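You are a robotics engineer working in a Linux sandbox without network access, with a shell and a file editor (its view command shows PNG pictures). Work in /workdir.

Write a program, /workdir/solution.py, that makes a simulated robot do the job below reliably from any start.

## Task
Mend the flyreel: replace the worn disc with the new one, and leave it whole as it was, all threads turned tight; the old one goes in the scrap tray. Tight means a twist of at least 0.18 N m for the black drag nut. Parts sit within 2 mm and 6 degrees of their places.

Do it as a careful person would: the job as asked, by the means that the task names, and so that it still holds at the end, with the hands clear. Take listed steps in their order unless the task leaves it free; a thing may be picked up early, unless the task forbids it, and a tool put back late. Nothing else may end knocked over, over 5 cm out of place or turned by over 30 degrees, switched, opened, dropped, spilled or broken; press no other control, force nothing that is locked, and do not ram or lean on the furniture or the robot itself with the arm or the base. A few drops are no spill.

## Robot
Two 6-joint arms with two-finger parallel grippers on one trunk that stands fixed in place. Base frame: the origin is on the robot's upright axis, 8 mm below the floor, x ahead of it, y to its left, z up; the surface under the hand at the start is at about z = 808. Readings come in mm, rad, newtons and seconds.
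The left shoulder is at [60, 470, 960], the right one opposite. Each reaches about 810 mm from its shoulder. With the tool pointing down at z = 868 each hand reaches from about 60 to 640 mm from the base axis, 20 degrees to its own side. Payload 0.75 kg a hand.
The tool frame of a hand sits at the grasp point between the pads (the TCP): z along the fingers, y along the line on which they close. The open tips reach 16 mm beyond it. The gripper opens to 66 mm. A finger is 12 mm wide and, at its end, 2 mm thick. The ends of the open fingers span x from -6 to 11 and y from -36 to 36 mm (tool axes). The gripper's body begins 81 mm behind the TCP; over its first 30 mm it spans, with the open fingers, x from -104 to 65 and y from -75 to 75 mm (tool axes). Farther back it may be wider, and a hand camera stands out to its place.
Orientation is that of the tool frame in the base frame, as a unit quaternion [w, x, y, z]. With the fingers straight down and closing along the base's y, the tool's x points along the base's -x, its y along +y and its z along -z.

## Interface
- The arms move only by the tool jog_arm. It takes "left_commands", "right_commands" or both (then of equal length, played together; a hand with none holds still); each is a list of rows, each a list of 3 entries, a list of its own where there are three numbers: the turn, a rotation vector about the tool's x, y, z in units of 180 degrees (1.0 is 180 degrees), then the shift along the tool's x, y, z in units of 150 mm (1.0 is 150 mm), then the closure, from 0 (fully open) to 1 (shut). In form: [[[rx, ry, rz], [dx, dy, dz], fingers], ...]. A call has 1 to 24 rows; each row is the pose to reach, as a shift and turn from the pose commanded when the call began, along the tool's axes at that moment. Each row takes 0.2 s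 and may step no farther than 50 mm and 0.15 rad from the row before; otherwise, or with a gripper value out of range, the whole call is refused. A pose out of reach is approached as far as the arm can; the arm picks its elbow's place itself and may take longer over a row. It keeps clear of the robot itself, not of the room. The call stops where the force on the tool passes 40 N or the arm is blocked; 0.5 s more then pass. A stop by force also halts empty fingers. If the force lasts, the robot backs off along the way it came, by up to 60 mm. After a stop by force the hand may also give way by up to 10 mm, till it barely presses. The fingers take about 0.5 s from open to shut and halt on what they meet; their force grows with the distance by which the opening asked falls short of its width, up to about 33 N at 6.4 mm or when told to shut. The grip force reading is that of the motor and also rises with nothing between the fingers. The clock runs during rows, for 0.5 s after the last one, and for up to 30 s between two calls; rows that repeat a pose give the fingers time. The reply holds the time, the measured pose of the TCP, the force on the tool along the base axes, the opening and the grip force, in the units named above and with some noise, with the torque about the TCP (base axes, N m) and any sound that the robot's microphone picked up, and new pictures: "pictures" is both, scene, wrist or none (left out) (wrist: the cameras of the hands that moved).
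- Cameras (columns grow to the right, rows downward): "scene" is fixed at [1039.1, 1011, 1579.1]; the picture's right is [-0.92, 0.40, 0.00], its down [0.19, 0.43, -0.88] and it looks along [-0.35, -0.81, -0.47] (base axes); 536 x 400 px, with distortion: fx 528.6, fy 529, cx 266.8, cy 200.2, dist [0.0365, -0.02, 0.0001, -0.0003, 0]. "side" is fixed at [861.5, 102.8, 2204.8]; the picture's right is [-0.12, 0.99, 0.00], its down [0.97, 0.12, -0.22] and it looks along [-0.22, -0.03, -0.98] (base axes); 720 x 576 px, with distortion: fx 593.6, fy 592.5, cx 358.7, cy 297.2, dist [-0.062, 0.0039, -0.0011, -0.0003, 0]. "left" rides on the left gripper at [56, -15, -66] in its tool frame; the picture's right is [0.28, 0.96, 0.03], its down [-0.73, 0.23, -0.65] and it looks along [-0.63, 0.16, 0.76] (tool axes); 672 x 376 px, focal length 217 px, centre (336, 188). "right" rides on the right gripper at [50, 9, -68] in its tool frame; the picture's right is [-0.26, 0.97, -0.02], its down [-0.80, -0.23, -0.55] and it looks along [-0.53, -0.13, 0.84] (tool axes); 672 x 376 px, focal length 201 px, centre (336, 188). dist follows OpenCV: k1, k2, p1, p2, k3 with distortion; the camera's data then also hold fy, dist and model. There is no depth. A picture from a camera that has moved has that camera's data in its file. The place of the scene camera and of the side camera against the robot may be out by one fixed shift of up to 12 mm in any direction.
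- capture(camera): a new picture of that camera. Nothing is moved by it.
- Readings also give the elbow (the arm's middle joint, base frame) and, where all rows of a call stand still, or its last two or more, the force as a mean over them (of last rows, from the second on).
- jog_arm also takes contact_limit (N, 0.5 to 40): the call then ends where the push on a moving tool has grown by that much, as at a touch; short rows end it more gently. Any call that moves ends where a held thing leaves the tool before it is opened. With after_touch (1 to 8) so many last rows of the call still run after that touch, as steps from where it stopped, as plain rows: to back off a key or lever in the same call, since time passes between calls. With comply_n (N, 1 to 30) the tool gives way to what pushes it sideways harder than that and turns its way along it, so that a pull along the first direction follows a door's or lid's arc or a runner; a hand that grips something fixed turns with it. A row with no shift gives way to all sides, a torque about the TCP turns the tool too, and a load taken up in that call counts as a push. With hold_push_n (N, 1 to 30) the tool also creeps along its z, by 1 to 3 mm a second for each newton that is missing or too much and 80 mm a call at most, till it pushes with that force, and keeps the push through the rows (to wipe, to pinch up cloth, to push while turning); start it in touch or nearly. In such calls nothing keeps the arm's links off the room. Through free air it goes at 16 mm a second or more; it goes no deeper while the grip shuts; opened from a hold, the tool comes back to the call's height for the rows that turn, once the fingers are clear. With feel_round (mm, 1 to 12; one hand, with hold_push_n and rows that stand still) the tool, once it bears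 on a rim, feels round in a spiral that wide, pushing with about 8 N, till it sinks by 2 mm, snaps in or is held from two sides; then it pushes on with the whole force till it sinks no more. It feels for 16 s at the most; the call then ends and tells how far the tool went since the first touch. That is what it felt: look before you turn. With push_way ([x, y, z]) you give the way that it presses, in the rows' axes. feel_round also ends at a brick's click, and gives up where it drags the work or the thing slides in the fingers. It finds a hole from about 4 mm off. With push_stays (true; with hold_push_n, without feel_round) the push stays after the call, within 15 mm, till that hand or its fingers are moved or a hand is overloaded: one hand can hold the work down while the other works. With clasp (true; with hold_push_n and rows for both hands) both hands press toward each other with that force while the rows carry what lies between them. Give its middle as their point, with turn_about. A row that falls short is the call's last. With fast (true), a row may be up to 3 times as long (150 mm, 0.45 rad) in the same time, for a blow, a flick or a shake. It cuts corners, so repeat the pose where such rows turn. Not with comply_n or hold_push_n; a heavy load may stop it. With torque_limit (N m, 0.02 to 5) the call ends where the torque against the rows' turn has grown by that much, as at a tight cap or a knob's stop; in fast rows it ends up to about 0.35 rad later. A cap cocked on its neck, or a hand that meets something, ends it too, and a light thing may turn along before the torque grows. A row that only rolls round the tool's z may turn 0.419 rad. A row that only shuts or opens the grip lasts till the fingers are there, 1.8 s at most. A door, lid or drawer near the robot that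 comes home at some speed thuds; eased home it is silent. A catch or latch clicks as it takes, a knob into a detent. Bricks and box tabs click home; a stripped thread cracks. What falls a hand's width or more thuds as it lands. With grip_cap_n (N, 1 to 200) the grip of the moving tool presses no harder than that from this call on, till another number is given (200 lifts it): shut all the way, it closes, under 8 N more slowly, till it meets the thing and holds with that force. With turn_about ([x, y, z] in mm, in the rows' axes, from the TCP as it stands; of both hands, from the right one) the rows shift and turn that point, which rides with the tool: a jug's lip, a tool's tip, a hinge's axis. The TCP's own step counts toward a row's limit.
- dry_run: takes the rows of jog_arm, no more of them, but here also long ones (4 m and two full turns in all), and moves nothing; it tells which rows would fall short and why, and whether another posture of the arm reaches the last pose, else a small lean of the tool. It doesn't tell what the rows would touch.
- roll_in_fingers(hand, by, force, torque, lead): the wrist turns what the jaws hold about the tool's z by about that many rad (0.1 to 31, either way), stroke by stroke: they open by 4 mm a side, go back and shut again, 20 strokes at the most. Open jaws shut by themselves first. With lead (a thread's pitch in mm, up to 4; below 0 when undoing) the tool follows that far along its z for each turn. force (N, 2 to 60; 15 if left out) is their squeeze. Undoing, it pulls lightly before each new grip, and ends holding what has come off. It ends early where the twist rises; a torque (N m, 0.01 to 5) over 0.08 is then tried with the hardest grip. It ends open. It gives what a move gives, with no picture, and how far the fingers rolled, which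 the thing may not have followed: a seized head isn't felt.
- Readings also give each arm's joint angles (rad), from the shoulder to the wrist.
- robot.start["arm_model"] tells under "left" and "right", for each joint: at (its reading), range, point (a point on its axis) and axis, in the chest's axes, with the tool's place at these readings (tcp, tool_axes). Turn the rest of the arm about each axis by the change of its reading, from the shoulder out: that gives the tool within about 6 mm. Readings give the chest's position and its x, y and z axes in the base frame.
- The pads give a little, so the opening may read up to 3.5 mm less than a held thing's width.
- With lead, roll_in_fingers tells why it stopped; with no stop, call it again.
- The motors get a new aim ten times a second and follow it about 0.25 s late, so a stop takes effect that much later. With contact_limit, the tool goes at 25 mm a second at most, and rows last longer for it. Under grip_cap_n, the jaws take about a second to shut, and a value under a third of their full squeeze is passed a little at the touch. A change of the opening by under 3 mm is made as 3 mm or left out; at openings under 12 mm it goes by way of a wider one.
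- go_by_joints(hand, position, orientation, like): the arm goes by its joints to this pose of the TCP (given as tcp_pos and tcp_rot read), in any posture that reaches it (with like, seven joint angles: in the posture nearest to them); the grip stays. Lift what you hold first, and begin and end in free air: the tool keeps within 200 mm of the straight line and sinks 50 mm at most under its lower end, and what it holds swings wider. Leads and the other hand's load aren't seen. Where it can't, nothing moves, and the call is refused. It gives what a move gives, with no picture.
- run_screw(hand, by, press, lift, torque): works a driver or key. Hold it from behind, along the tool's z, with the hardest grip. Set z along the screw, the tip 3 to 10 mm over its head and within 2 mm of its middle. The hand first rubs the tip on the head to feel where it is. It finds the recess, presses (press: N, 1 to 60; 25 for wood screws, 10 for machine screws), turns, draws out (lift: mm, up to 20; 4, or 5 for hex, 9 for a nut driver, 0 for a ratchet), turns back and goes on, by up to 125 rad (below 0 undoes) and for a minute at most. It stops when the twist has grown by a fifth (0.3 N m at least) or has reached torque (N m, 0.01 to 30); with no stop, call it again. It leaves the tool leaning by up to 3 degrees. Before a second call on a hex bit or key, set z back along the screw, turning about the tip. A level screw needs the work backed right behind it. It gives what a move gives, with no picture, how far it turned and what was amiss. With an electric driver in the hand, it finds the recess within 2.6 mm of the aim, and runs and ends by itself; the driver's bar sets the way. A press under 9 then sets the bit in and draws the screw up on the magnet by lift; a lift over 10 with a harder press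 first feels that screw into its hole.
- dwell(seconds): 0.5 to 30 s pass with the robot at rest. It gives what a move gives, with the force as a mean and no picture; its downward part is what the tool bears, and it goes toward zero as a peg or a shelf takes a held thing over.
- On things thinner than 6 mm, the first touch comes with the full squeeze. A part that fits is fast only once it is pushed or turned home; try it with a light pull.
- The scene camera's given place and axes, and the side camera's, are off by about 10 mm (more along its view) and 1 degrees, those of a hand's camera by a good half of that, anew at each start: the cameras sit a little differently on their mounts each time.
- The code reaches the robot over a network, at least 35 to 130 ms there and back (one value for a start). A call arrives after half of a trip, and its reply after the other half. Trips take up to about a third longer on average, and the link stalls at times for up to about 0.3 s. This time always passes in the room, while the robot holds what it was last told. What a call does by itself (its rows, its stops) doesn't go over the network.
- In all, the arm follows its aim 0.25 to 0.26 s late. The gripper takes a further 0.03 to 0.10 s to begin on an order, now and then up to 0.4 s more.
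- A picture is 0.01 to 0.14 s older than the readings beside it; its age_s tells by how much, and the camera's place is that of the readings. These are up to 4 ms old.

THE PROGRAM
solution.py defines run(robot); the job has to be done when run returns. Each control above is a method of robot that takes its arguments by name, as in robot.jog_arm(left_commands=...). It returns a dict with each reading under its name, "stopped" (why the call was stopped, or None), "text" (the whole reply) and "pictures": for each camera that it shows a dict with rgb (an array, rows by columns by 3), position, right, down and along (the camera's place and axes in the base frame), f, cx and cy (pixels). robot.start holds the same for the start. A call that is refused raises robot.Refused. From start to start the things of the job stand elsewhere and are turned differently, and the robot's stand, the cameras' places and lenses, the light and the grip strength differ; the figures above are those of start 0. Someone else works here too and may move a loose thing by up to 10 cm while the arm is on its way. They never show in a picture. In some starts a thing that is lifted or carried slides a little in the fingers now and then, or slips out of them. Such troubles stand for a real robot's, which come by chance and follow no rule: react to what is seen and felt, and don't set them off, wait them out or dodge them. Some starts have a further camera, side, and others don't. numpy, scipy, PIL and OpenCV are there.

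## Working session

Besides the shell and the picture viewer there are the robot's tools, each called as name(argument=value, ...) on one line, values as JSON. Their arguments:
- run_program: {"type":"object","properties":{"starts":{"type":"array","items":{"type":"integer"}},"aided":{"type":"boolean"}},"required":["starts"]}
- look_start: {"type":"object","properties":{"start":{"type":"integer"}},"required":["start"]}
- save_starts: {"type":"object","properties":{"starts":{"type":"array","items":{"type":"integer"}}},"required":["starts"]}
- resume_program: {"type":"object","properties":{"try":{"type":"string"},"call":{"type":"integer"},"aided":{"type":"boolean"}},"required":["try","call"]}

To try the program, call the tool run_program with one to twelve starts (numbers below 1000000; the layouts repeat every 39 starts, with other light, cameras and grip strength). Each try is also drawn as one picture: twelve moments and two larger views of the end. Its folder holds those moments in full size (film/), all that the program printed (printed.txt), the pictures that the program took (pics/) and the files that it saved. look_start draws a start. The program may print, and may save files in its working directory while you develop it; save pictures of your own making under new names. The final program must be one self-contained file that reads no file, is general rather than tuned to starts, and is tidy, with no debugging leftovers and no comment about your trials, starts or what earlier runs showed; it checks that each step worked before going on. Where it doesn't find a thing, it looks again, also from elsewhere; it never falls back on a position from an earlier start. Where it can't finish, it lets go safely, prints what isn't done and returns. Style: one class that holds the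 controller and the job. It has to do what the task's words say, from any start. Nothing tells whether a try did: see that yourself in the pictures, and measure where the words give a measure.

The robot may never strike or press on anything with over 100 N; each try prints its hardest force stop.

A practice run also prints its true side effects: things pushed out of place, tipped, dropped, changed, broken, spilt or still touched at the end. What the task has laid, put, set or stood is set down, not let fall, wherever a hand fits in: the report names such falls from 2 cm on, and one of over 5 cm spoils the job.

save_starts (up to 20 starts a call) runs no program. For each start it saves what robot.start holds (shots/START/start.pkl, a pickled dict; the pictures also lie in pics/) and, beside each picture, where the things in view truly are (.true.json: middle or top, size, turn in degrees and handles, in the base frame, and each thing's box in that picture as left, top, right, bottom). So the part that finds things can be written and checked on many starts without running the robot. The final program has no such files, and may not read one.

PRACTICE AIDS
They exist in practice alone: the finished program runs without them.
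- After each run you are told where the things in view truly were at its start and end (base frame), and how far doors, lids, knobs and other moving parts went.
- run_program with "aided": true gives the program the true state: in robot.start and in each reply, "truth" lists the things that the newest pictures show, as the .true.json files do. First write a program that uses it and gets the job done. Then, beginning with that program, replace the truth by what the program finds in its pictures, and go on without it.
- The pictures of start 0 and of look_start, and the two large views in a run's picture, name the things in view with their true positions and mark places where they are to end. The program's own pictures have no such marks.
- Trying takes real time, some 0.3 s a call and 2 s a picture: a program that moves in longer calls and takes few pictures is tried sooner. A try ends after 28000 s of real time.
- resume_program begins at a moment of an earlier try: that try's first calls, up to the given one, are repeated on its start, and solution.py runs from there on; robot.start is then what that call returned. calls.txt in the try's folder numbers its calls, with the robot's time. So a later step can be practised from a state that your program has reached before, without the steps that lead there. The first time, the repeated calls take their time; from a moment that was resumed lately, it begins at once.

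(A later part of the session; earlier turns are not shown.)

```bash
cd /workdir; cat dev/head.py
```

```text
"""Replace the worn drag disc of a fly reel.

Lengths are in mm, angles in rad, and poses are 4 x 4 matrices in the base frame.
A part's frame lies in the middle of its underside, with z along its bore.
Parts are found by fitting their outlines to the pictures of the hand cameras.
"""
from itertools import permutations
from types import SimpleNamespace as Bag

import cv2
import numpy as np
from numpy.linalg import inv, norm
from scipy.optimize import least_squares
from scipy.spatial.transform import Rotation

UP = np.array([0.0, 0.0, 1.0])
DOWN = np.diag([-1.0, 1.0, -1.0])  # tool axes with the fingers pointing down
JOINTS = [0, 1, 3, 4, 5, 6]  # the joint readings that move
PLAY = np.array([2.5, 14, 7, 2, 2, 2]) * 1e-3  # how far friction holds a moving joint behind its aim
SINK = PLAY * [0, 1, 1, 0, 0, 0]  # the aim, less the joints' angles, at which the hand begins to sink
TIP = 15.5  # from the TCP to the fingertips
HAND = 200.0  # from the wrist to the TCP
REACH = 590.0  # from the shoulder to the wrist, short of a straight elbow
MOST_LEAN = 0.33  # of the fingers, while they carry a part
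STROKE = 2.85  # the wrist rolls this far to either side
JIG = 6.0  # thickness of the plate under the reel
SPINDLE = 57.2  # height of the spindle's tip over that plate
NUT_HOME = 47.6  # height of the tight nut over that plate
PITCH = 1.0  # of the nut's thread
TIGHT = 0.25  # N m: the 0.18 that are asked for, and a margin
TRAY = (96, 120, 23)  # the scrap tray's width, length and height
CELL = 2.0  # the map of the bench: size of a cell, and the cells' x and y
MAP = np.stack(np.meshgrid(np.arange(120, 720, CELL), np.arange(-520, 520, CELL)), -1)


# ---------------------------------------------------------------- geometry

def rot(vector):
    return cv2.Rodrigues(np.asarray(vector, float))[0]


def frame(position=(0, 0, 0), axes=np.eye(3)):
    pose = np.eye(4)
    pose[:3, :3], pose[:3, 3] = axes, position
    return pose


def apply(pose, points):
    return np.asarray(points, float) @ pose[:3, :3].T + pose[:3, 3]


def step(motion):
    """The pose of a shift and a rotation vector."""
    return frame(motion[:3], rot(motion[3:]))


def twist(pose):
    """The shift and the rotation vector of a pose."""
    return np.r_[pose[:3, 3], Rotation.from_matrix(pose[:3, :3]).as_rotvec()]


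def gap(start, end):
    """The shift and the turn from one pose to another, along the base axes."""
    return twist(frame(end[:3, 3] - start[:3, 3], end[:3, :3] @ start[:3, :3].T))


def raised(pose, height):
    return frame(height * UP) @ pose


def bearing(vector):
    return np.arctan2(vector[1], vector[0])


def wrap(angle):
    return (angle + np.pi) % (2 * np.pi) - np.pi


def upright(pose):
    return frame(pose[:3, 3], rot(bearing(pose[:, 0]) * UP))


def tilt(pose):
    return np.arccos(np.clip(pose[2, 2], -1, 1))


def square_axes(axes):
    return Rotation.from_matrix(np.array(axes).T).as_matrix()


def forward(arm, joints):
    """The tool's pose and the Jacobian at these joint angles."""
    pose, axes, points = np.eye(4), [], []
    for axis, point, angle in zip(arm.axes, arm.points, joints - arm.at):
        axes.append(pose[:3, :3] @ axis)
        points.append(apply(pose, point))
        turn = rot(axis * angle)
        pose = pose @ frame(point - turn @ point, turn)
    pose = pose @ arm.home
    return pose, np.vstack([np.cross(axes, pose[:3, 3] - points).T, np.transpose(axes)])


def inverse(arm, goal, joints, frozen=(), lever=200.0):
    """The joint angles that come nearest to a pose; a turn counts as at that lever."""
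    joints, weight = np.array(joints, float), np.repeat([1.0, lever], 3)
    for _ in range(60):
        pose, jacobian = forward(arm, joints)
        jacobian = jacobian * weight[:, None]
        jacobian[:, list(frozen)] = 0
        change = np.linalg.solve(jacobian.T @ jacobian + np.eye(6), jacobian.T @ (weight * gap(pose, goal)))
        joints += change * min(1, 0.3 / (np.abs(change).max() + 1e-12))
        joints[2] = max(joints[2], 0.25)
        if np.abs(change).max() < 1e-5:
            break
    return joints


def posture(arm, point, lean=0.0, roll=0.0):
    """The tool at a point, its fingers leaning away from the shoulder, the wrist rolled."""
    return frame(point, rot(bearing(point - arm.shoulder) * UP) @ rot([0, -lean, 0]) @ rot(roll * UP) @ DOWN)


def stretch(arm, pose):
    """How far the wrist is from the shoulder."""
    return norm(apply(pose, [0, 0, -HAND]) - arm.shoulder)


def least_lean(arm, points, reach=REACH):
    """The least lean of the fingers at which the TCP gets to these points."""
    way = np.asarray(points) - arm.shoulder
    far = norm(way, axis=-1)
    angle = np.arcsin(np.clip((far ** 2 + HAND ** 2 - reach ** 2) / (2 * HAND * far), -1, 1))
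    return np.maximum(angle + np.arcsin(way[..., 2] / far), 0)


# ---------------------------------------------------------------- shapes

def circle(radius, z, count, x=0.0, y=0.0):
    """Points of a level circle, each with its tangent."""
    angle = (np.arange(count) + 0.5) * 2 * np.pi / count
    cos, sin = np.cos(angle), np.sin(angle)
    return np.c_[x + radius * cos, y + radius * sin, np.full(count, z), -sin, cos, np.zeros(count)]


def segment(start, end, count):
    """Points of a straight edge, each with its tangent."""
    way = end - start
    return np.c_[start + way * (np.arange(count)[:, None] + 0.5) / count, np.tile(way / norm(way), (count, 1))]


def shape(curves, solids=(), scale=1.0, knurled=False):
    """Edges, and the upright cylinders (x, y, radius, bottom, top) that may hide them.

    Of the knurled black nut only a rough outline shows, against a lighter and warmer ground.
    """
    edges = np.vstack(curves)
    edges[:, :3] *= scale
    return Bag(edges=edges, solids=scale * np.array(solids, float), knurled=knurled)


def spool_shape(scale):
    curves = [circle(45.3, 27.7, 90), circle(5.6, 46, 14, 37.6)]
    for k in range(24):
        ring, hole = (25.67, 4.5) if k % 2 else (37.6, 3.55)
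        if k % 12:
            curves.append(circle(hole, 27.7, 9, ring * np.cos(k * np.pi / 12), ring * np.sin(k * np.pi / 12)))
    return shape(curves, [(0, 0, 15.5, 27.7, 38.9), (0, 0, 13.3, 38.9, 58), (37.6, 0, 5.5, 27.7, 46)], scale)


def disc_shape(scale):
    return shape([circle(30.9, 3.5, 80), circle(16.1, 3.5, 40), circle(9.7, 16, 30)], [(0, 0, 9.8, 0, 16)], scale)


def nut_shape(scale):
    return shape([circle(12.92, 17.5, 70), circle(12.72, 6.3, 50)], [(0, 0, 12.6, 6.3, 17.5)], scale, True)


def housing_shape(scale):
    return shape([circle(49.1, 11, 100), circle(47.1, 11, 60), circle(2.07, 57.2, 12)], (), scale)


def finger_shape():
    curves = []
    for side in (-1, 1):
        near, far, outer = np.array([[7.9, 33, 15], [-1.4, 33, 15], [7.9, 35.6, 15]]) * [1, side, 1]
        curves += [segment(near, far, 12), segment(far, far + [-9.6, side * 2.45, -30], 24),
                   segment(outer, outer + [5.7, side * 9.6, -25], 24)]
    return shape(curves)


# ---------------------------------------------------------------- pictures

def edge_grain(lab):
    """The direction along the edge at each pixel, its angle doubled; short where there is no edge."""
    soft = cv2.GaussianBlur(lab, (0, 0), 0.8)
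    across, down = cv2.Sobel(soft, cv2.CV_32F, 1, 0) / 8, cv2.Sobel(soft, cv2.CV_32F, 0, 1) / 8
    grain = np.dstack([(down ** 2 - across ** 2).sum(2), -2 * (across * down).sum(2)])
    return grain / (norm(grain, axis=2, keepdims=True) + 9)


def make_view(picture):
    """A picture with its colours, the directions of its edges and its camera."""
    lab = cv2.cvtColor(picture["rgb"].astype(np.float32) / 255, cv2.COLOR_RGB2Lab)
    return Bag(rgb=picture["rgb"], lab=cv2.GaussianBlur(lab, (0, 0), 0.6),
               grain=edge_grain(lab), clear=np.ones(lab.shape[:2], np.float32),
               focal=picture["f"], centre=np.array([picture["cx"], picture["cy"]]) - 0.5,
               pose=frame(picture["position"], square_axes([picture[k] for k in ("right", "down", "along")])))


def pixels(view, points):
    return view.centre + view.focal * points[..., :2] / np.maximum(points[..., 2:], 1)


def sample(image, places):
    places = places.astype(np.float32)
    return cv2.remap(image, places[..., 0], places[..., 1], cv2.INTER_LINEAR)


def mask_fingers(view, mount, width):
    """Mark the fingers and the picture's border as showing nothing."""
    hull = np.array([[-2, 0, 16], [8.5, 0, 16], [-2, 3.5, 16], [8.5, 3.5, 16], [-27, 5, -60], [26, 3, -60],
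                     [-27, 48, -60], [26, 48, -60], [27, 75, -50], [0, 75, -80]]) + [0, width / 2, 0]
    for side in (-1, 1):
        corners = pixels(view, apply(inv(mount), hull * [1, side, 1])).clip(-9000, 9000)
        cv2.fillConvexPoly(view.clear, cv2.convexHull(corners.round().astype(np.int32)), 0)
    view.clear = cv2.erode(view.clear, np.ones((7, 7)), borderType=cv2.BORDER_CONSTANT, borderValue=0)
    view.grain *= view.clear[..., None]


def facing(pose, form):
    """The edges of a shape, posed in the camera's frame, that it does not hide itself."""
    eye = inv(pose)[:3, 3]
    rays = form.edges[:, :3] - eye
    climb = np.where(np.abs(rays[:, 2]) < 1e-6, 1e-6, rays[:, 2])
    hidden = np.zeros(len(rays), bool)
    for x, y, radius, bottom, top in form.solids:
        span = np.outer([bottom + 0.05 - eye[2], top - 0.05 - eye[2]], 1 / climb)
        first, last = np.sort(span.clip(0, 2 if form.knurled else 1), 0)
        origin = eye[:2] - [x, y]
        nearest = np.clip(-(rays[:, :2] @ origin) / ((rays[:, :2] ** 2).sum(1) + 1e-9), first, last)
        hidden |= (last > first) & (norm(origin + nearest[:, None] * rays[:, :2], axis=1) < radius - 0.02)
    return form.edges[~hidden]


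def project(view, pose, edges):
    """Edge points in the camera's frame, their pixels and their tangents in the picture."""
    points = apply(pose, edges[:, :3])
    places = pixels(view, points)
    tangents = pixels(view, points + 0.1 * edges[:, 3:] @ pose[:3, :3].T) - places
    return points, places, tangents / (norm(tangents, axis=1, keepdims=True) + 1e-9)


def doubled(tangents):
    """Directions with their angle doubled, so that their sign does not count."""
    return np.c_[tangents[:, 0] ** 2 - tangents[:, 1] ** 2, 2 * tangents[:, 0] * tangents[:, 1]]


def grid(across, height):
    """Shifts that fill these bounds, the sparser the wider they are."""
    line = np.linspace(-across, across, 2 * int(2.3 * np.sqrt(across)) + 1)
    heights = np.linspace(-height, height, 2 * int(height / 4) + 1) if height >= 4 else [0]
    return np.stack(np.meshgrid(line, line, heights), -1).reshape(-1, 3)


def search(view, pose, form, shifts, turns=((0, 0, 0),)):
    """Of these shifts and turns of a pose in the camera's frame, the one that lies best on edges."""
    grain, best = cv2.GaussianBlur(view.grain, (0, 0), 1.5), []
    for turn in turns:
        turned = frame(axes=rot(turn))
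        edges = facing(pose @ turned, form)
        points, _, tangents = project(view, pose @ turned, edges)
        found = sample(grain, pixels(view, (points + (shifts @ pose[:3, :3].T)[:, None]).astype(np.float32)))
        score = found.reshape(len(shifts), -1) @ doubled(tangents).ravel() / len(edges)
        best.append((score.max(), pose @ frame(shifts[score.argmax()]) @ turned))
    return max(best, key=lambda entry: entry[0])[1]


def refine(view, pose, form, doubt, expected=None):
    """Pull a shape onto the edges near it; doubt tells how far it may be from the expected pose."""
    expected = pose if expected is None else expected
    prior = np.diag(1 / np.square(doubt))
    for reach in (4, 3, 2, 2, 1.5, 1.5):
        edges = facing(pose, form)
        edges = edges[sample(view.clear, project(view, pose, edges)[1][None])[0] > 0.9]
        if len(edges) < 12:
            return Bag(pose=pose, share=0.0, seen=0.0)
        points, places, tangents = project(view, pose, edges)
        normals = np.c_[tangents[:, 1], -tangents[:, 0]]
        offsets = np.arange(-reach - 1, reach + 1.01, 0.25)
        colours = sample(view.lab, places[:, None] + normals[:, None] * offsets[:, None])
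        jumps, offsets = colours[:, 8:] - colours[:, :-8], offsets[5:-5]
        jumps = jumps @ [-0.8, -0.2, -0.55] if form.knurled else norm(jumps, axis=2)
        peaks = jumps[:, 1:-1] * (jumps[:, 1:-1] >= jumps[:, 2:]) * (jumps[:, 1:-1] > jumps[:, :-2])
        pick = (peaks * np.exp(-0.5 * (offsets / reach) ** 2)).argmax(1)
        error = offsets[pick]
        grain = sample(view.grain, (places + normals * error[:, None])[None])[0]
        usable = peaks[np.arange(len(pick)), pick] > 6
        usable &= (grain * doubled(tangents)).sum(1) > (0.3 if form.knurled else 0.7) * norm(grain, axis=1)
        slope = view.focal / points[:, 2:] * np.c_[normals, -(normals * points[:, :2]).sum(1) / points[:, 2]]
        slope = slope @ pose[:3, :3]
        jacobian, change = np.c_[slope, np.cross(edges[:, :3], slope)], np.zeros(6)
        back = prior @ twist(inv(pose) @ expected)
        for spread in reach / np.arange(1, 5):
            weight = usable / (1 + ((error - jacobian @ change) / spread) ** 2) ** 2 / max(spread, 0.5) ** 2
            information = jacobian.T @ (weight[:, None] * jacobian)
            change = np.linalg.solve(information + prior, jacobian.T @ (weight * error) + back)
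        pose = pose @ step(change)
    matched = usable & (np.abs(error - jacobian @ change) < 0.8 + 0.15 * form.knurled * view.focal / points[:, 2])
    return Bag(pose=pose, information=information, share=matched.mean(), seen=len(edges) / len(facing(pose, form)))


def top_view(view, height):
    """The colours of the map's cells at a height, and how steeply each is seen (0: not at all)."""
    rays = apply(inv(view.pose), np.dstack([MAP, np.full(MAP.shape[:2], height)]))
    places = pixels(view, rays)
    steep = (view.pose[2, 3] - height) / norm(rays, axis=2)
    return sample(view.lab, places), steep * (sample(view.clear, places) > 0.9) * (steep > 0.45)


def steepest(layers, otherwise):
    """Join the (values, steepness) maps of several views."""
    values, steep = np.array(layers).swapaxes(0, 1)
    return np.where(steep.max(0) > 0, np.take_along_axis(values, steep.argmax(0)[None], 0)[0], otherwise)


def round_things(view, height, radii, count):
    """The places where a view shows concentric level circles best."""
    colours, steep = top_view(view, height)
    grain = edge_grain(colours) * (steep > 0)[..., None]
    x, y = CELL * np.mgrid[-28:29, -28:29][::-1]
    rings = sum(np.exp(-0.5 * ((np.hypot(x, y) - radius) / 1.8) ** 2) for radius in radii)
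    angle = 2 * np.arctan2(y, x)
    score = -sum(cv2.filter2D(grain[..., k], -1, rings * wave(angle) / rings.sum()) for k, wave in enumerate((np.cos, np.sin)))
    peaks = np.where(score == cv2.dilate(score, np.ones((15, 15))), score, 0).ravel()
    return [MAP.reshape(-1, 2)[k] for k in np.argsort(-peaks)[:count] if peaks[k] > 0.1]


def rough_cells(views, height):
    """The map's cells that are unseen or lie on the border of something."""
    layers = []
    for view in views:
        colours, steep = top_view(view, height)
        plain = cv2.medianBlur((colours * [1.5, 2, 2] + [0, 100, 80]).clip(0, 255).astype(np.uint8), 7)
        spread = cv2.morphologyEx(plain, cv2.MORPH_GRADIENT, np.ones((5, 5))).astype(float)
        layers.append((norm(spread, axis=2), cv2.erode(steep, np.ones((9, 9)))))
    spread = steepest(layers, 255)
    _, labels = cv2.connectedComponents((spread > 23).astype(np.uint8))
    return np.isin(labels, labels[spread > 34])


def redness(lab):
    return 66 * (lab[..., 1] - 0.3 * lab[..., 2]) / (np.maximum(lab[..., 0], 30) + 16)


def match_tray(views, height, last=None):
    """The best pose of the red tray, how much of it is in view, and how much of that fits."""
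    layers = []
    for view in views:
        colours, steep = top_view(view, height + TRAY[2])
        layers.append((np.sign(redness(colours) - view.arm.red_level), steep))
    red = steepest(layers, 0).astype(np.float32)
    x, y = CELL * np.mgrid[-48:49, -48:49][::-1]
    best = []
    for yaw in np.radians(np.arange(0, 180, 4)) + (0 if last is None else bearing(last[:, 0])):
        outside = np.maximum(np.abs(x * np.cos(yaw) + y * np.sin(yaw)) - TRAY[0] / 2,
                             np.abs(y * np.cos(yaw) - x * np.sin(yaw)) - TRAY[1] / 2)
        pattern = (np.clip(-outside / 4, -1, 1) * (outside < 12)).astype(np.float32)
        score = cv2.filter2D(red, -1, pattern, borderType=cv2.BORDER_CONSTANT)
        if last is not None:
            score -= np.minimum(2 * norm(MAP - last[:2, 3], axis=2), 50)
        best.append((score.max(), np.unravel_index(score.argmax(), score.shape), yaw, pattern))
    _, (row, column), yaw, pattern = max(best, key=lambda entry: entry[0])
    votes = np.pad(red, 48)[row:row + 97, column:column + 97] * pattern
    inside = votes[pattern > 0]
    return Bag(pose=frame([*MAP[row, column], height], rot(yaw * UP)), seen=inside.sum() / pattern[pattern > 0].sum(),
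               share=min(votes.sum() / (np.abs(votes).sum() + 1), inside.sum() / (np.abs(inside).sum() + 1)))


def weights(information, floor):
    """The matrix that scales a fit's error to standard deviations, none better than floor."""
    return np.linalg.cholesky(inv(inv(information + 1e-6 * np.eye(6)) + np.diag(np.square(floor)))).T
```

```bash
cd /workdir; sed -n 1,430p dev/body.py
```

```text
class ReelMender:
    """Drives the two arms and does the job."""

    def __init__(self, robot):
        self.robot = robot
        self.arms = [self.make_arm("left", 1), self.make_arm("right", -1)]
        self.read(robot.start)
        for arm in self.arms:
            arm.command = arm.pose
            arm.mount = arm.given_mount = inv(arm.pose) @ make_view(robot.start["pictures"][arm.name]).pose
        self.main = self.busy = self.arms[0]  # the arm nearer to the reel, and the arm at work
        self.bench = 800.0  # height of the bench, rough until the cameras are calibrated
        self.home = None  # the foot of the spindle as it was found, with x toward the crank knob
        self.tray = None
        self.friction = 0.0  # of the main arm's last joint, N m
        self.parts = [Bag(name=name, pose=None, fallen=False) for name in ("reel", "spool", "drag nut", "worn disc", "new disc")]
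        self.reel, self.spool, self.nut, self.worn, self.new = self.parts
        self.set_scale(1.02)

    def make_arm(self, name, side):
        model, chest = self.robot.start["arm_model"][name], np.array(self.robot.start["chest position"])
        axes, points = np.array(model["axis"])[JOINTS], np.array(model["point"])[JOINTS] + chest
        return Bag(name=name, side=side, at=np.array(model["at"])[JOINTS], points=points, shoulder=points[1],
                   axes=axes / norm(axes, axis=1, keepdims=True),
                   home=frame(model["tcp"] + chest, square_axes(model["tool_axes"])),
                   offset=np.zeros(6),  # true joint angles less their readings
                   sag=np.array([0, 0, -2.5, 0.005 * side, 0.004, 0]),  # from the commanded pose to the middle of the play
                   closure=0.0, held=None, views=[], sightings=[], fingers=None)

    def set_scale(self, scale):
        """Size the parts: outer radius, height, width and TCP height of the grip, heights of seat, bore and rings."""
        self.scale = scale
        disc = (disc_shape, 34, 16, 20, 20.8, 4, 0, 3.5, (32.3, 16.1))
        sizes = [(housing_shape, 49, SPINDLE, 7, 30, 0, 0, 11, (49,)), (spool_shape, 45.5, 46, 30.4, 45, 9, 13, 27.7, (45.3,)),
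                 (nut_shape, 13.5, 18.2, 26, 21.7, 52.3, 0, 13, (14,)), disc, disc]
        for part, (form, *lengths, rings) in zip(self.parts, sizes):
            part.radius, part.height, part.width, part.grasp, part.seat, part.bore, part.ring_height = scale * np.array(lengths)
            part.form, part.rings = form(scale), scale * np.array(rings)

    # ------------------------------------------------------------ motion

    def read(self, reply):
        """Take in the readings; the tool's pose sharpens the rounded joint angles."""
        self.reply = reply
        weight = 1 / np.repeat([0.08, 0.001], 3)
        for arm in self.arms:
            joints = np.array(reply[arm.name + "_joint angles"])[JOINTS]
            pose, jacobian = forward(arm, joints)
            axes = Rotation.from_quat(np.roll(reply[arm.name + "_tcp_rot"], -1)).as_matrix()
            error, jacobian = weight * gap(pose, frame(reply[arm.name + "_tcp_pos"], axes)), weight[:, None] * jacobian
            arm.joints = joints + np.linalg.solve(jacobian.T @ jacobian + np.eye(6) / 5e-4 ** 2, jacobian.T @ error)
            arm.pose = forward(arm, arm.joints + arm.offset)[0]
            arm.width = reply[arm.name + "_width"]

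    def jog(self, arm, motions, **options):
        """Play rows of shifts and turns; False if the call was cut short."""
        rows = [[list(motion[3:] / np.pi), list(motion[:3] / 150), arm.closure] for motion in motions]
        self.read(self.robot.jog_arm(**{arm.name + "_commands": rows}, **options))
        stopped = self.reply["stopped"] or ""
        arm.command = forward(arm, arm.joints)[0] if stopped else arm.command @ step(motions[-1])
        if arm.held and ("left the tool" in stopped or arm.width < arm.held.width / 2):
            part, arm.held = arm.held, None
            part.pose, part.fallen = self.resting(part, arm.pose @ part.in_hand), True
            raise InterruptedError(f"the {part.name} slipped out of the fingers")
        if "left the tool" in stopped:
            raise InterruptedError("the fingers slid off")
        return not stopped

    def steer(self, arm, aims, touch=False):
        """Give the joints one aim after another; in free air, learn how the arm sags. False if cut short."""
        poses, expected = [arm.command], arm.joints
        for aim in aims:
            expected, last, pose = expected.clip(aim - PLAY, aim + PLAY), poses[-1], forward(arm, aim)[0]
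            row = twist(inv(last) @ frame(pose[:3, 3] - arm.sag[:3], rot(-arm.sag[3:]) @ pose[:3, :3]))
            count = 1 + int(max(norm(row[:3]) / 45, norm(row[3:]) / 0.14))
            poses += [last @ step(row * (k + 1) / count) for k in range(count)]
        for k in range(1, len(poses), 24):
            if not self.jog(arm, [twist(inv(arm.command) @ pose) for pose in poses[k:k + 24]]):
                return False
        if not touch:
            surprise = (arm.joints - expected).clip(-0.02, 0.02)
            arm.sag += forward(arm, arm.joints)[1] @ (surprise * [0.4, 0.17, 0.17, 0.5, 0.3, 0.5])
        return True

    def follow(self, arm, path, touch=False, lead=1.0):
        """Go through joint angles, each aim led by that share of the joint's play, or downward for a touch."""
        last, lag, aims = arm.joints, np.zeros(6), []
        for joints in path:
            last, lag = joints, np.where(np.abs(joints - last) > 3e-4, np.sign(joints - last) * lead * PLAY, lag)
            aims.append(joints + np.where(touch * SINK, SINK, lag))
        return self.steer(arm, aims, touch)

    def move(self, arm, goal, pace=25.0, touch=False):
        """Go in a straight line, by pace mm a row; a goal beyond the arm's reach is drawn in."""
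        start, origin = arm.joints + arm.offset, arm.pose[:3, 3]
        while stretch(arm, goal) > REACH + 13:
            goal = frame((arm.shoulder - goal[:3, 3]) * [0.002, 0.002, 0]) @ goal
        heading = bearing(goal[:3, 3] - arm.shoulder)
        swing = wrap(heading - bearing(origin - arm.shoulder)) * arm.axes[0, 2]
        end = inverse(arm, goal, np.r_[start[0] + swing, start[1:5], wrap(bearing(-goal[:, 0]) - heading) * self.spin(arm)])
        count = 1 + int(max(norm(goal[:3, 3] - origin) / pace, (norm(end[3:] - start[3:]) + abs(swing)) / 0.12,
                            norm(gap(arm.pose, goal)[3:]) / 0.09))
        path = []
        for share in np.arange(1, count + 1) / count:
            joints = start + share * (end - start)
            pose = frame(origin + share * (goal[:3, 3] - origin), forward(arm, joints)[0][:3, :3])
            path.append(inverse(arm, pose, joints) - arm.offset)
        return self.follow(arm, path, touch)

    @staticmethod
    def spin(arm):
        """1 if the last joint turns a hand that points down anticlockwise, else -1."""
        return -np.sign(arm.axes[5] @ arm.home[:3, 2])

    def settle(self, arm, goal, across=0.9, along=2.0):
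        """Close in on a pose, by the wrist where that will do, since it sticks least; the bounds widen as it goes."""
        def near(pose, share):
            error = gap(pose, goal) / share
            return norm(error[:2]) < across and abs(error[2]) < along and norm(error[3:]) < 0.028

        for share in np.linspace(0.85, 1.8, 9):
            if near(arm.pose, share):
                break
            if norm(gap(arm.pose, goal) / np.repeat([12, 0.07], 3)) > 1:
                self.move(arm, goal, 10)
                continue
            for frozen in ((0, 1, 2), (1, 2), (1,), ()):
                joints = inverse(arm, goal, arm.joints + arm.offset, frozen, 40)
                if near(forward(arm, joints)[0], 0.7 * share):
                    break
            self.follow(arm, [joints - arm.offset], lead=0.8)

    def lower(self, arm, goal, push=1):
        """Go down to a pose or onto what is in the way; returns the height that is left."""
        for more in (0, 3, 6):
            self.move(arm, raised(goal, -push - more), 5, touch=True)
            if not 1.2 < arm.pose[2, 3] - goal[2, 3] < 9 - more:
                break
        return arm.pose[2, 3] - goal[2, 3]

    def rise(self, arm, height):
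        """Go straight up till the TCP is that high."""
        goal = raised(arm.pose, height + 3 - arm.pose[2, 3])
        for _ in range(3):
            if arm.pose[2, 3] < height - 2:
                self.move(arm, goal, 8)

    def travel(self, arm, goal):
        """Go to a pose over the top of all that lies between."""
        start, way = arm.pose[:2, 3], (goal - arm.pose)[:2, 3]
        top = self.bench + 36
        for part in self.parts:
            if part.pose is not None and part is not arm.held:
                nearest = start + way * np.clip((part.pose[:2, 3] - start) @ way / (way @ way + 1e-9), 0, 1)
                if norm(part.pose[:2, 3] - nearest) < part.radius + 55:
                    top = max(top, part.pose[2, 3] + part.height)
        height = top + 11 + (norm(arm.held.in_hand[:3, 3]) if arm.held else TIP + 8)
        self.rise(arm, height)
        if abs(self.wrist(arm)) > 1:
            self.roll(arm, -self.wrist(arm))
        over = raised(goal, max(height - goal[2, 3], 0))
        if not (self.move(arm, over) or self.move(arm, over, 10)):
            raise InterruptedError(f"the {arm.name} arm was stopped on its way")
        if height > goal[2, 3] + 2:
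            self.settle(arm, over, 3, 8)
            self.move(arm, goal, 10)

    def roll(self, arm, angle, pace=0.35, push=0.0, **options):
        """Turn the last joint alone, anticlockwise as seen from above, and push on by some mm; False if cut short."""
        return self.jog(arm, np.linspace(0, np.r_[0, 0, push, 0, 0, -angle], 2 + int(abs(angle) / pace))[1:], **options)

    def wrist(self, arm):
        return arm.joints[5] * self.spin(arm)

    def grip(self, arm, width):
        """Set the opening; before letting go, take the strain out of the joints without lifting."""
        if arm.closure == 1:
            self.steer(arm, [arm.joints + SINK / 2], touch=True)
        arm.held, arm.closure = None, float(np.clip(1 - width / 66, 0, 1))
        self.jog(arm, [np.zeros(6)])

    def park(self, arm):
        goal = frame([230, 400 * arm.side, self.bench + 270], DOWN)
        if norm(gap(arm.pose, goal)[:3]) > 40:
            self.travel(arm, goal)

    def call_in(self, arm):
        """Make room for an arm."""
        self.park(self.arms[arm is self.arms[0]])
        self.busy = arm

    # ------------------------------------------------------------ seeing

    def look(self, arm):
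        view = make_view(self.robot.capture(camera=arm.name)["pictures"][arm.name])
        view.arm, view.joints = arm, inverse(arm, view.pose @ inv(arm.given_mount), arm.joints)
        view.pose = forward(arm, view.joints + arm.offset)[0] @ arm.mount
        mask_fingers(view, arm.mount, arm.width)
        return view

    def survey(self, arm, out=130):
        """Look over this arm's half of the bench from high up."""
        self.call_in(arm)
        arm.views = []
        for x, lean in ((250, 0.0), (350, 0.09), (400, 0.31)):
            self.travel(arm, frame([x, out * arm.side, self.bench + 280], rot([0, -lean, 0]) @ DOWN))
            if arm.closure:
                self.grip(arm, 66)
            arm.views.append(self.look(arm))
        arm.red_level = np.percentile(np.concatenate([redness(view.lab)[view.clear > 0] for view in arm.views]), 80) + 11

    @staticmethod
    def fit(view, form, pose, across, height, lean, turns=((0, 0, 0),)):
        """Fit a shape whose pose is known within these bounds."""
        expected = inv(view.pose) @ pose
        start = search(view, expected, form, grid(across, height), turns)
        found = refine(view, start, form, [across, across, height, lean, lean, 0.2], frame(expected[:3, 3], start[:3, :3]))
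        found.relative, found.pose = found.pose, view.pose @ found.pose
        return found

    def find_knob(self, view, pose):
        """The spool's pose turned by whole holes so that its x points at the black crank knob."""
        poses = [pose @ frame(axes=rot(k * np.pi / 6 * UP)) for k in range(12)]
        places = pixels(view, np.array([apply(inv(view.pose) @ p, self.scale * circle(2, 35, 6, 37.6)[:, :3]) for p in poses]))
        colours = sample(view.lab, places).mean(1)
        shade = colours[:, 0] + norm(colours[:, 1:], axis=1) + 200 * (sample(view.clear, places).min(1) < 0.9)
        return poses[shade.argmin()] if shade.min() < 50 else pose

    def scan(self, views, part, height):
        """The best match for a part that lies anywhere in these views at about that height."""
        turns = np.outer(np.radians(np.arange(-15, 15, 5)) if part is self.spool else [0], UP)
        others = [other.pose for other in self.parts if other is not part and other.pose is not None and other.width == part.width]
        best = Bag(merit=0.55, pose=None)
        for view in views:
            for place in round_things(view, height + part.ring_height, part.rings, 4):
                found = self.fit(view, part.form, frame([*place, height]), 6, 1 if part is self.nut else 10, 0.03, turns)
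                found.merit, found.view = found.share * min(1, found.seen / 0.8), view
                if found.merit > best.merit and all(norm(other[:2, 3] - place) > 30 for other in others):
                    best = found
        if part is self.spool and best.pose is not None:
            return self.find_knob(best.view, best.pose)
        return best.pose

    def surveys(self):
        """The last views of the bench, then new ones from other places."""
        for out in (None, 130, 20, 260):
            for arm in self.arms if out else ():
                self.survey(arm, out)
            yield self.arms[0].views + self.arms[1].views

    def hunt(self, part):
        """Search the whole bench for a part."""
        for count, views in enumerate(self.surveys()):
            pose = self.scan(views, part, self.bench + 5 * (part is not self.nut)) if count or part.pose is None else None
            if pose is not None:
                part.pose = pose
                return
        raise RuntimeError(f"the {part.name} is nowhere to be seen")

    def hunt_tray(self):
        for count, views in enumerate(self.surveys()):
            found = match_tray(views, self.bench)
            if found.share > 0.6 and found.seen > 0.5 and (count or self.tray is None):
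                self.tray = found.pose
                return
        raise RuntimeError("the scrap tray is nowhere to be seen")

    def calibrate(self, arm):
        """Look at the spool from several sides, and at the fingers, to learn where camera and hand truly are."""
        self.call_in(arm)
        pictures = []
        for roll, lean, back, side in ((0, 0.35, 120, 0), (1, 0.26, 80, -25), (1.75, 0.44, 85, 0),
                                       (0, 0.52, 80, 30), (-0.9, 0.17, 72, 10), (-1.75, 0.35, 85, 0)):
            flange = apply(self.spool.pose, self.spool.ring_height * UP)
            poses = [posture(arm, flange, lean + more, roll * arm.side) @ frame([-8, -side * arm.side, -back - 60 * more])
                     for more in np.arange(0, 0.6, 0.05)]
            self.move(arm, next((pose for pose in poses if stretch(arm, pose) < REACH - 10), poses[-1]))
            view = self.look(arm)
            pictures.append(view.rgb)
            turns = np.outer(np.radians([-10, -5, 0, 5, 10]), UP)
            found = self.fit(view, self.spool.form, self.spool.pose, 15 if arm.sightings else 51, 12, 0.1, turns)
            found = self.fit(view, self.spool.form, found.pose, 3, 5, 0.1)
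            if found.share > 0.6 and found.seen > 0.5:
                found.relative[:3, 3] /= self.scale
                arm.sightings.append((view.joints, found.relative, weights(found.information, np.repeat([0.3, 0.003], 3))))
                self.adjust()
        if len(arm.sightings) < 4:
            raise InterruptedError(f"the {arm.name} camera did not make out the spool")
        still = np.dstack([np.median(pictures, 0).max(2)] * 3)
        view = make_view(dict(self.robot.start["pictures"][arm.name], rgb=still))
        view.pose = arm.mount
        found = self.fit(view, finger_shape(), np.eye(4), 4, 6, 0.007)
        if found.share > 0.6:
            arm.fingers = (found.relative, weights(found.information, [0.3, 0.3, 0.5, 0.005, 0.005, 0.005]))
            self.adjust()

    def adjust(self):
        """Find the joints' offsets, the cameras' mounts and the spool's pose and size that suit all sightings."""
        doubt = np.r_[[0.01, 0.008, 0.012, 0.03, 0.03, 0.06, 4, 4, 7, 0.007, 0.007, 0.007] * 2, 60, 60, 60, 0.3, 0.03]
        origin = upright(self.spool.pose)

        def misfit(guess):
            values, errors = guess * doubt, [guess]
            self.spool.pose, self.scale = origin @ step(np.r_[values[24:27], 0, 0, values[27]]), 1.02 + values[28]
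            for arm, own in zip(self.arms, values[:24].reshape(2, 12)):
                arm.offset, arm.mount = own[:6], arm.given_mount @ step(own[6:])
                for joints, relative, weight in arm.sightings:
                    seen = forward(arm, joints + arm.offset)[0] @ arm.mount @ frame(relative[:3, 3] * self.scale, relative[:3, :3])
                    errors.append(weight @ twist(inv(seen) @ self.spool.pose))
                if arm.fingers:
                    errors.append(arm.fingers[1] @ twist(inv(arm.mount @ arm.fingers[0])))
            return np.concatenate(errors)

        misfit(least_squares(misfit, np.zeros(29), method="lm", max_nfev=150).x)
        self.set_scale(self.scale)
        self.read(self.reply)
        for view in self.arms[0].views + self.arms[1].views:
            view.pose = forward(view.arm, view.joints + view.arm.offset)[0] @ view.arm.mount

    def measure(self, view, part, across=9):
        """Renew a part's pose from a close view; False if it is not there."""
        turns = np.outer(np.radians([-10, -5, 0, 5, 10, 15]) if part is self.spool else [0], UP)
        height, lean = (0.3, 0.003) if part is self.nut else (4, 0.015)
        found = self.fit(view, part.form, upright(part.pose), across, height, lean, turns)
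        if found.share > 0.5 and found.seen > 0.4:
            part.pose = found.pose
            return True
        return False

    def hover(self, arm, point):
        """Go over a point with the empty hand and look down."""
        self.call_in(arm)
        self.travel(arm, posture(arm, point, least_lean(arm, point)))
        if arm.closure:
            self.grip(arm, 66)
        return self.look(arm)

    def look_around(self, arm, place):
        """Views to all sides from over a place."""
        point, views = np.r_[place[:2], self.bench + 160], []
        self.travel(arm, posture(arm, point, least_lean(arm, point)))
        for roll in (2, -2, 0):
            self.roll(arm, roll - self.wrist(arm))
            views.append(self.look(arm))
        return views

    def locate(self, arm, part):
        """Look at a part from close by; if it is not there, find it and return False."""
        view = self.hover(arm, part.pose[:3, 3] + (part.grasp + 50) * UP)
        if self.measure(view, part):
            if part is self.spool:
                part.pose = self.find_knob(view, part.pose)
            return True
        pose = self.scan(self.look_around(arm, part.pose[:3, 3]), part, self.bench)
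        if pose is None:
            self.hunt(part)
        else:
            part.pose = pose
        return False

    def sight_reel(self, view):
        """Renew the reel's pose, by the spool if that covers it."""
        covered = self.on_spindle(self.spool)
        if not self.measure(view, self.spool if covered else self.reel):
            raise InterruptedError("the reel is not where it was")
        if covered:
            self.reel.pose = self.spool.pose @ frame(-self.spool.seat * UP)

    def gauge_nut(self, view):
        """The height of the nut on the spindle, as it would be on a reel of nominal size; NaN if it is not on it."""
        self.sight_reel(view)
        rim = Bag(edges=self.nut.form.edges[:70], solids=self.nut.form.solids, knurled=True)
        foot = inv(view.pose) @ self.reel.pose
        foot = foot @ frame(axes=rot(bearing(inv(foot)[:, 3]) * UP))
        found = max((refine(view, foot @ frame(height * self.scale * UP), rim, [0.02, 0.5, 3, 1e-3, 1e-3, 1e-3])
                     for height in np.arange(47, 58, 2)), key=lambda entry: entry.share)
        colours = sample(view.lab, pixels(view, apply(found.pose, self.scale * circle(7, 18, 12)[:, :3]))[None])[0]
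        if found.share < 0.3 or np.median(norm(colours[:, 1:], axis=1)) > 20:
            return np.nan
        self.nut.pose = view.pose @ found.pose
        return (inv(self.reel.pose) @ self.nut.pose)[2, 3] / self.scale

    def on_spindle(self, part):
        return norm((part.pose - self.reel.pose)[:2, 3]) < 9

    def in_tray(self, places, margin):
        return (np.abs((places - self.tray[:2, 3]) @ self.tray[:2, :2]) < np.array(TRAY[:2]) / 2 + margin).all(-1)

    def resting(self, part, pose):
        """Where a part comes to rest if it is let go at this pose."""
        if norm((pose - self.reel.pose)[:2, 3]) < 9:
            return frame(apply(self.reel.pose, part.seat * UP), upright(pose)[:3, :3])
        return frame([*pose[:2, 3], self.bench + 4 * self.in_tray(pose[:2, 3], 0)], upright(pose)[:3, :3])

    def place_of(self, part):
        """Where a part has been put: on the "reel", in the "tray", on the "bench", or None of these."""
        if part.fallen:
            return None
        if self.on_spindle(part):
            return "reel" if (part.pose - self.home)[2, 3] < part.seat + (4 if part is self.spool else 12) else None
        if self.in_tray(part.pose[:2, 3], part.radius):
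            return "tray" if self.in_tray(part.pose[:2, 3], -25) else None
        return "bench" if norm((part.pose - self.home)[:2, 3]) > self.reel.radius + part.radius else None

    # ------------------------------------------------------------ planning

    def lean_for(self, arm, part, places, spare=0):
        """The lean that lets an arm lift a part clear at these places, with so much reach to spare."""
        height = self.home[2, 3] + SPINDLE * self.scale + 12 + part.grasp
        return least_lean(arm, np.insert(places, 2, height, -1), REACH + (10 if part is self.nut else -spare))

    def carriers(self, part, target):
        """The arm that takes a part to its target, or the two that pass it on by way of the bench."""
        ends = np.array([part.pose[:2, 3], {"tray": self.tray, "reel": self.home, "bench": part.pose}[target][:2, 3]])
        leans = np.array([self.lean_for(arm, part, ends) + 1e-4 * norm(ends - arm.shoulder[:2], axis=1) - 0.06 for arm in self.arms])
        if part is self.nut and (target == "reel" or self.on_spindle(part)):
            leans[int(self.main is self.arms[0]), 1] = 9
        if leans.max(1).min() < MOST_LEAN or leans[:, 0].argmin() == leans[:, 1].argmin():
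            return [self.arms[leans.max(1).argmin()]]
        return [self.arms[k] for k in leans.argmin(0)]

    def free_spot(self, part, arms):
        """A place on the bare bench that these arms reach, and that leaves room for the parts still to come."""
        rough = rough_cells(self.arms[0].views + self.arms[1].views, self.bench) | self.in_tray(MAP, 6)
        room = CELL * cv2.distanceTransform((~rough).astype(np.uint8), cv2.DIST_L2, 5) + 3
        away = norm(MAP - self.home[:2, 3], axis=2)
        _, areas = cv2.connectedComponents((room > 22).astype(np.uint8))
        room *= np.isin(areas, areas[(away < 140) & (areas > 0)]) & (away > 95)
```

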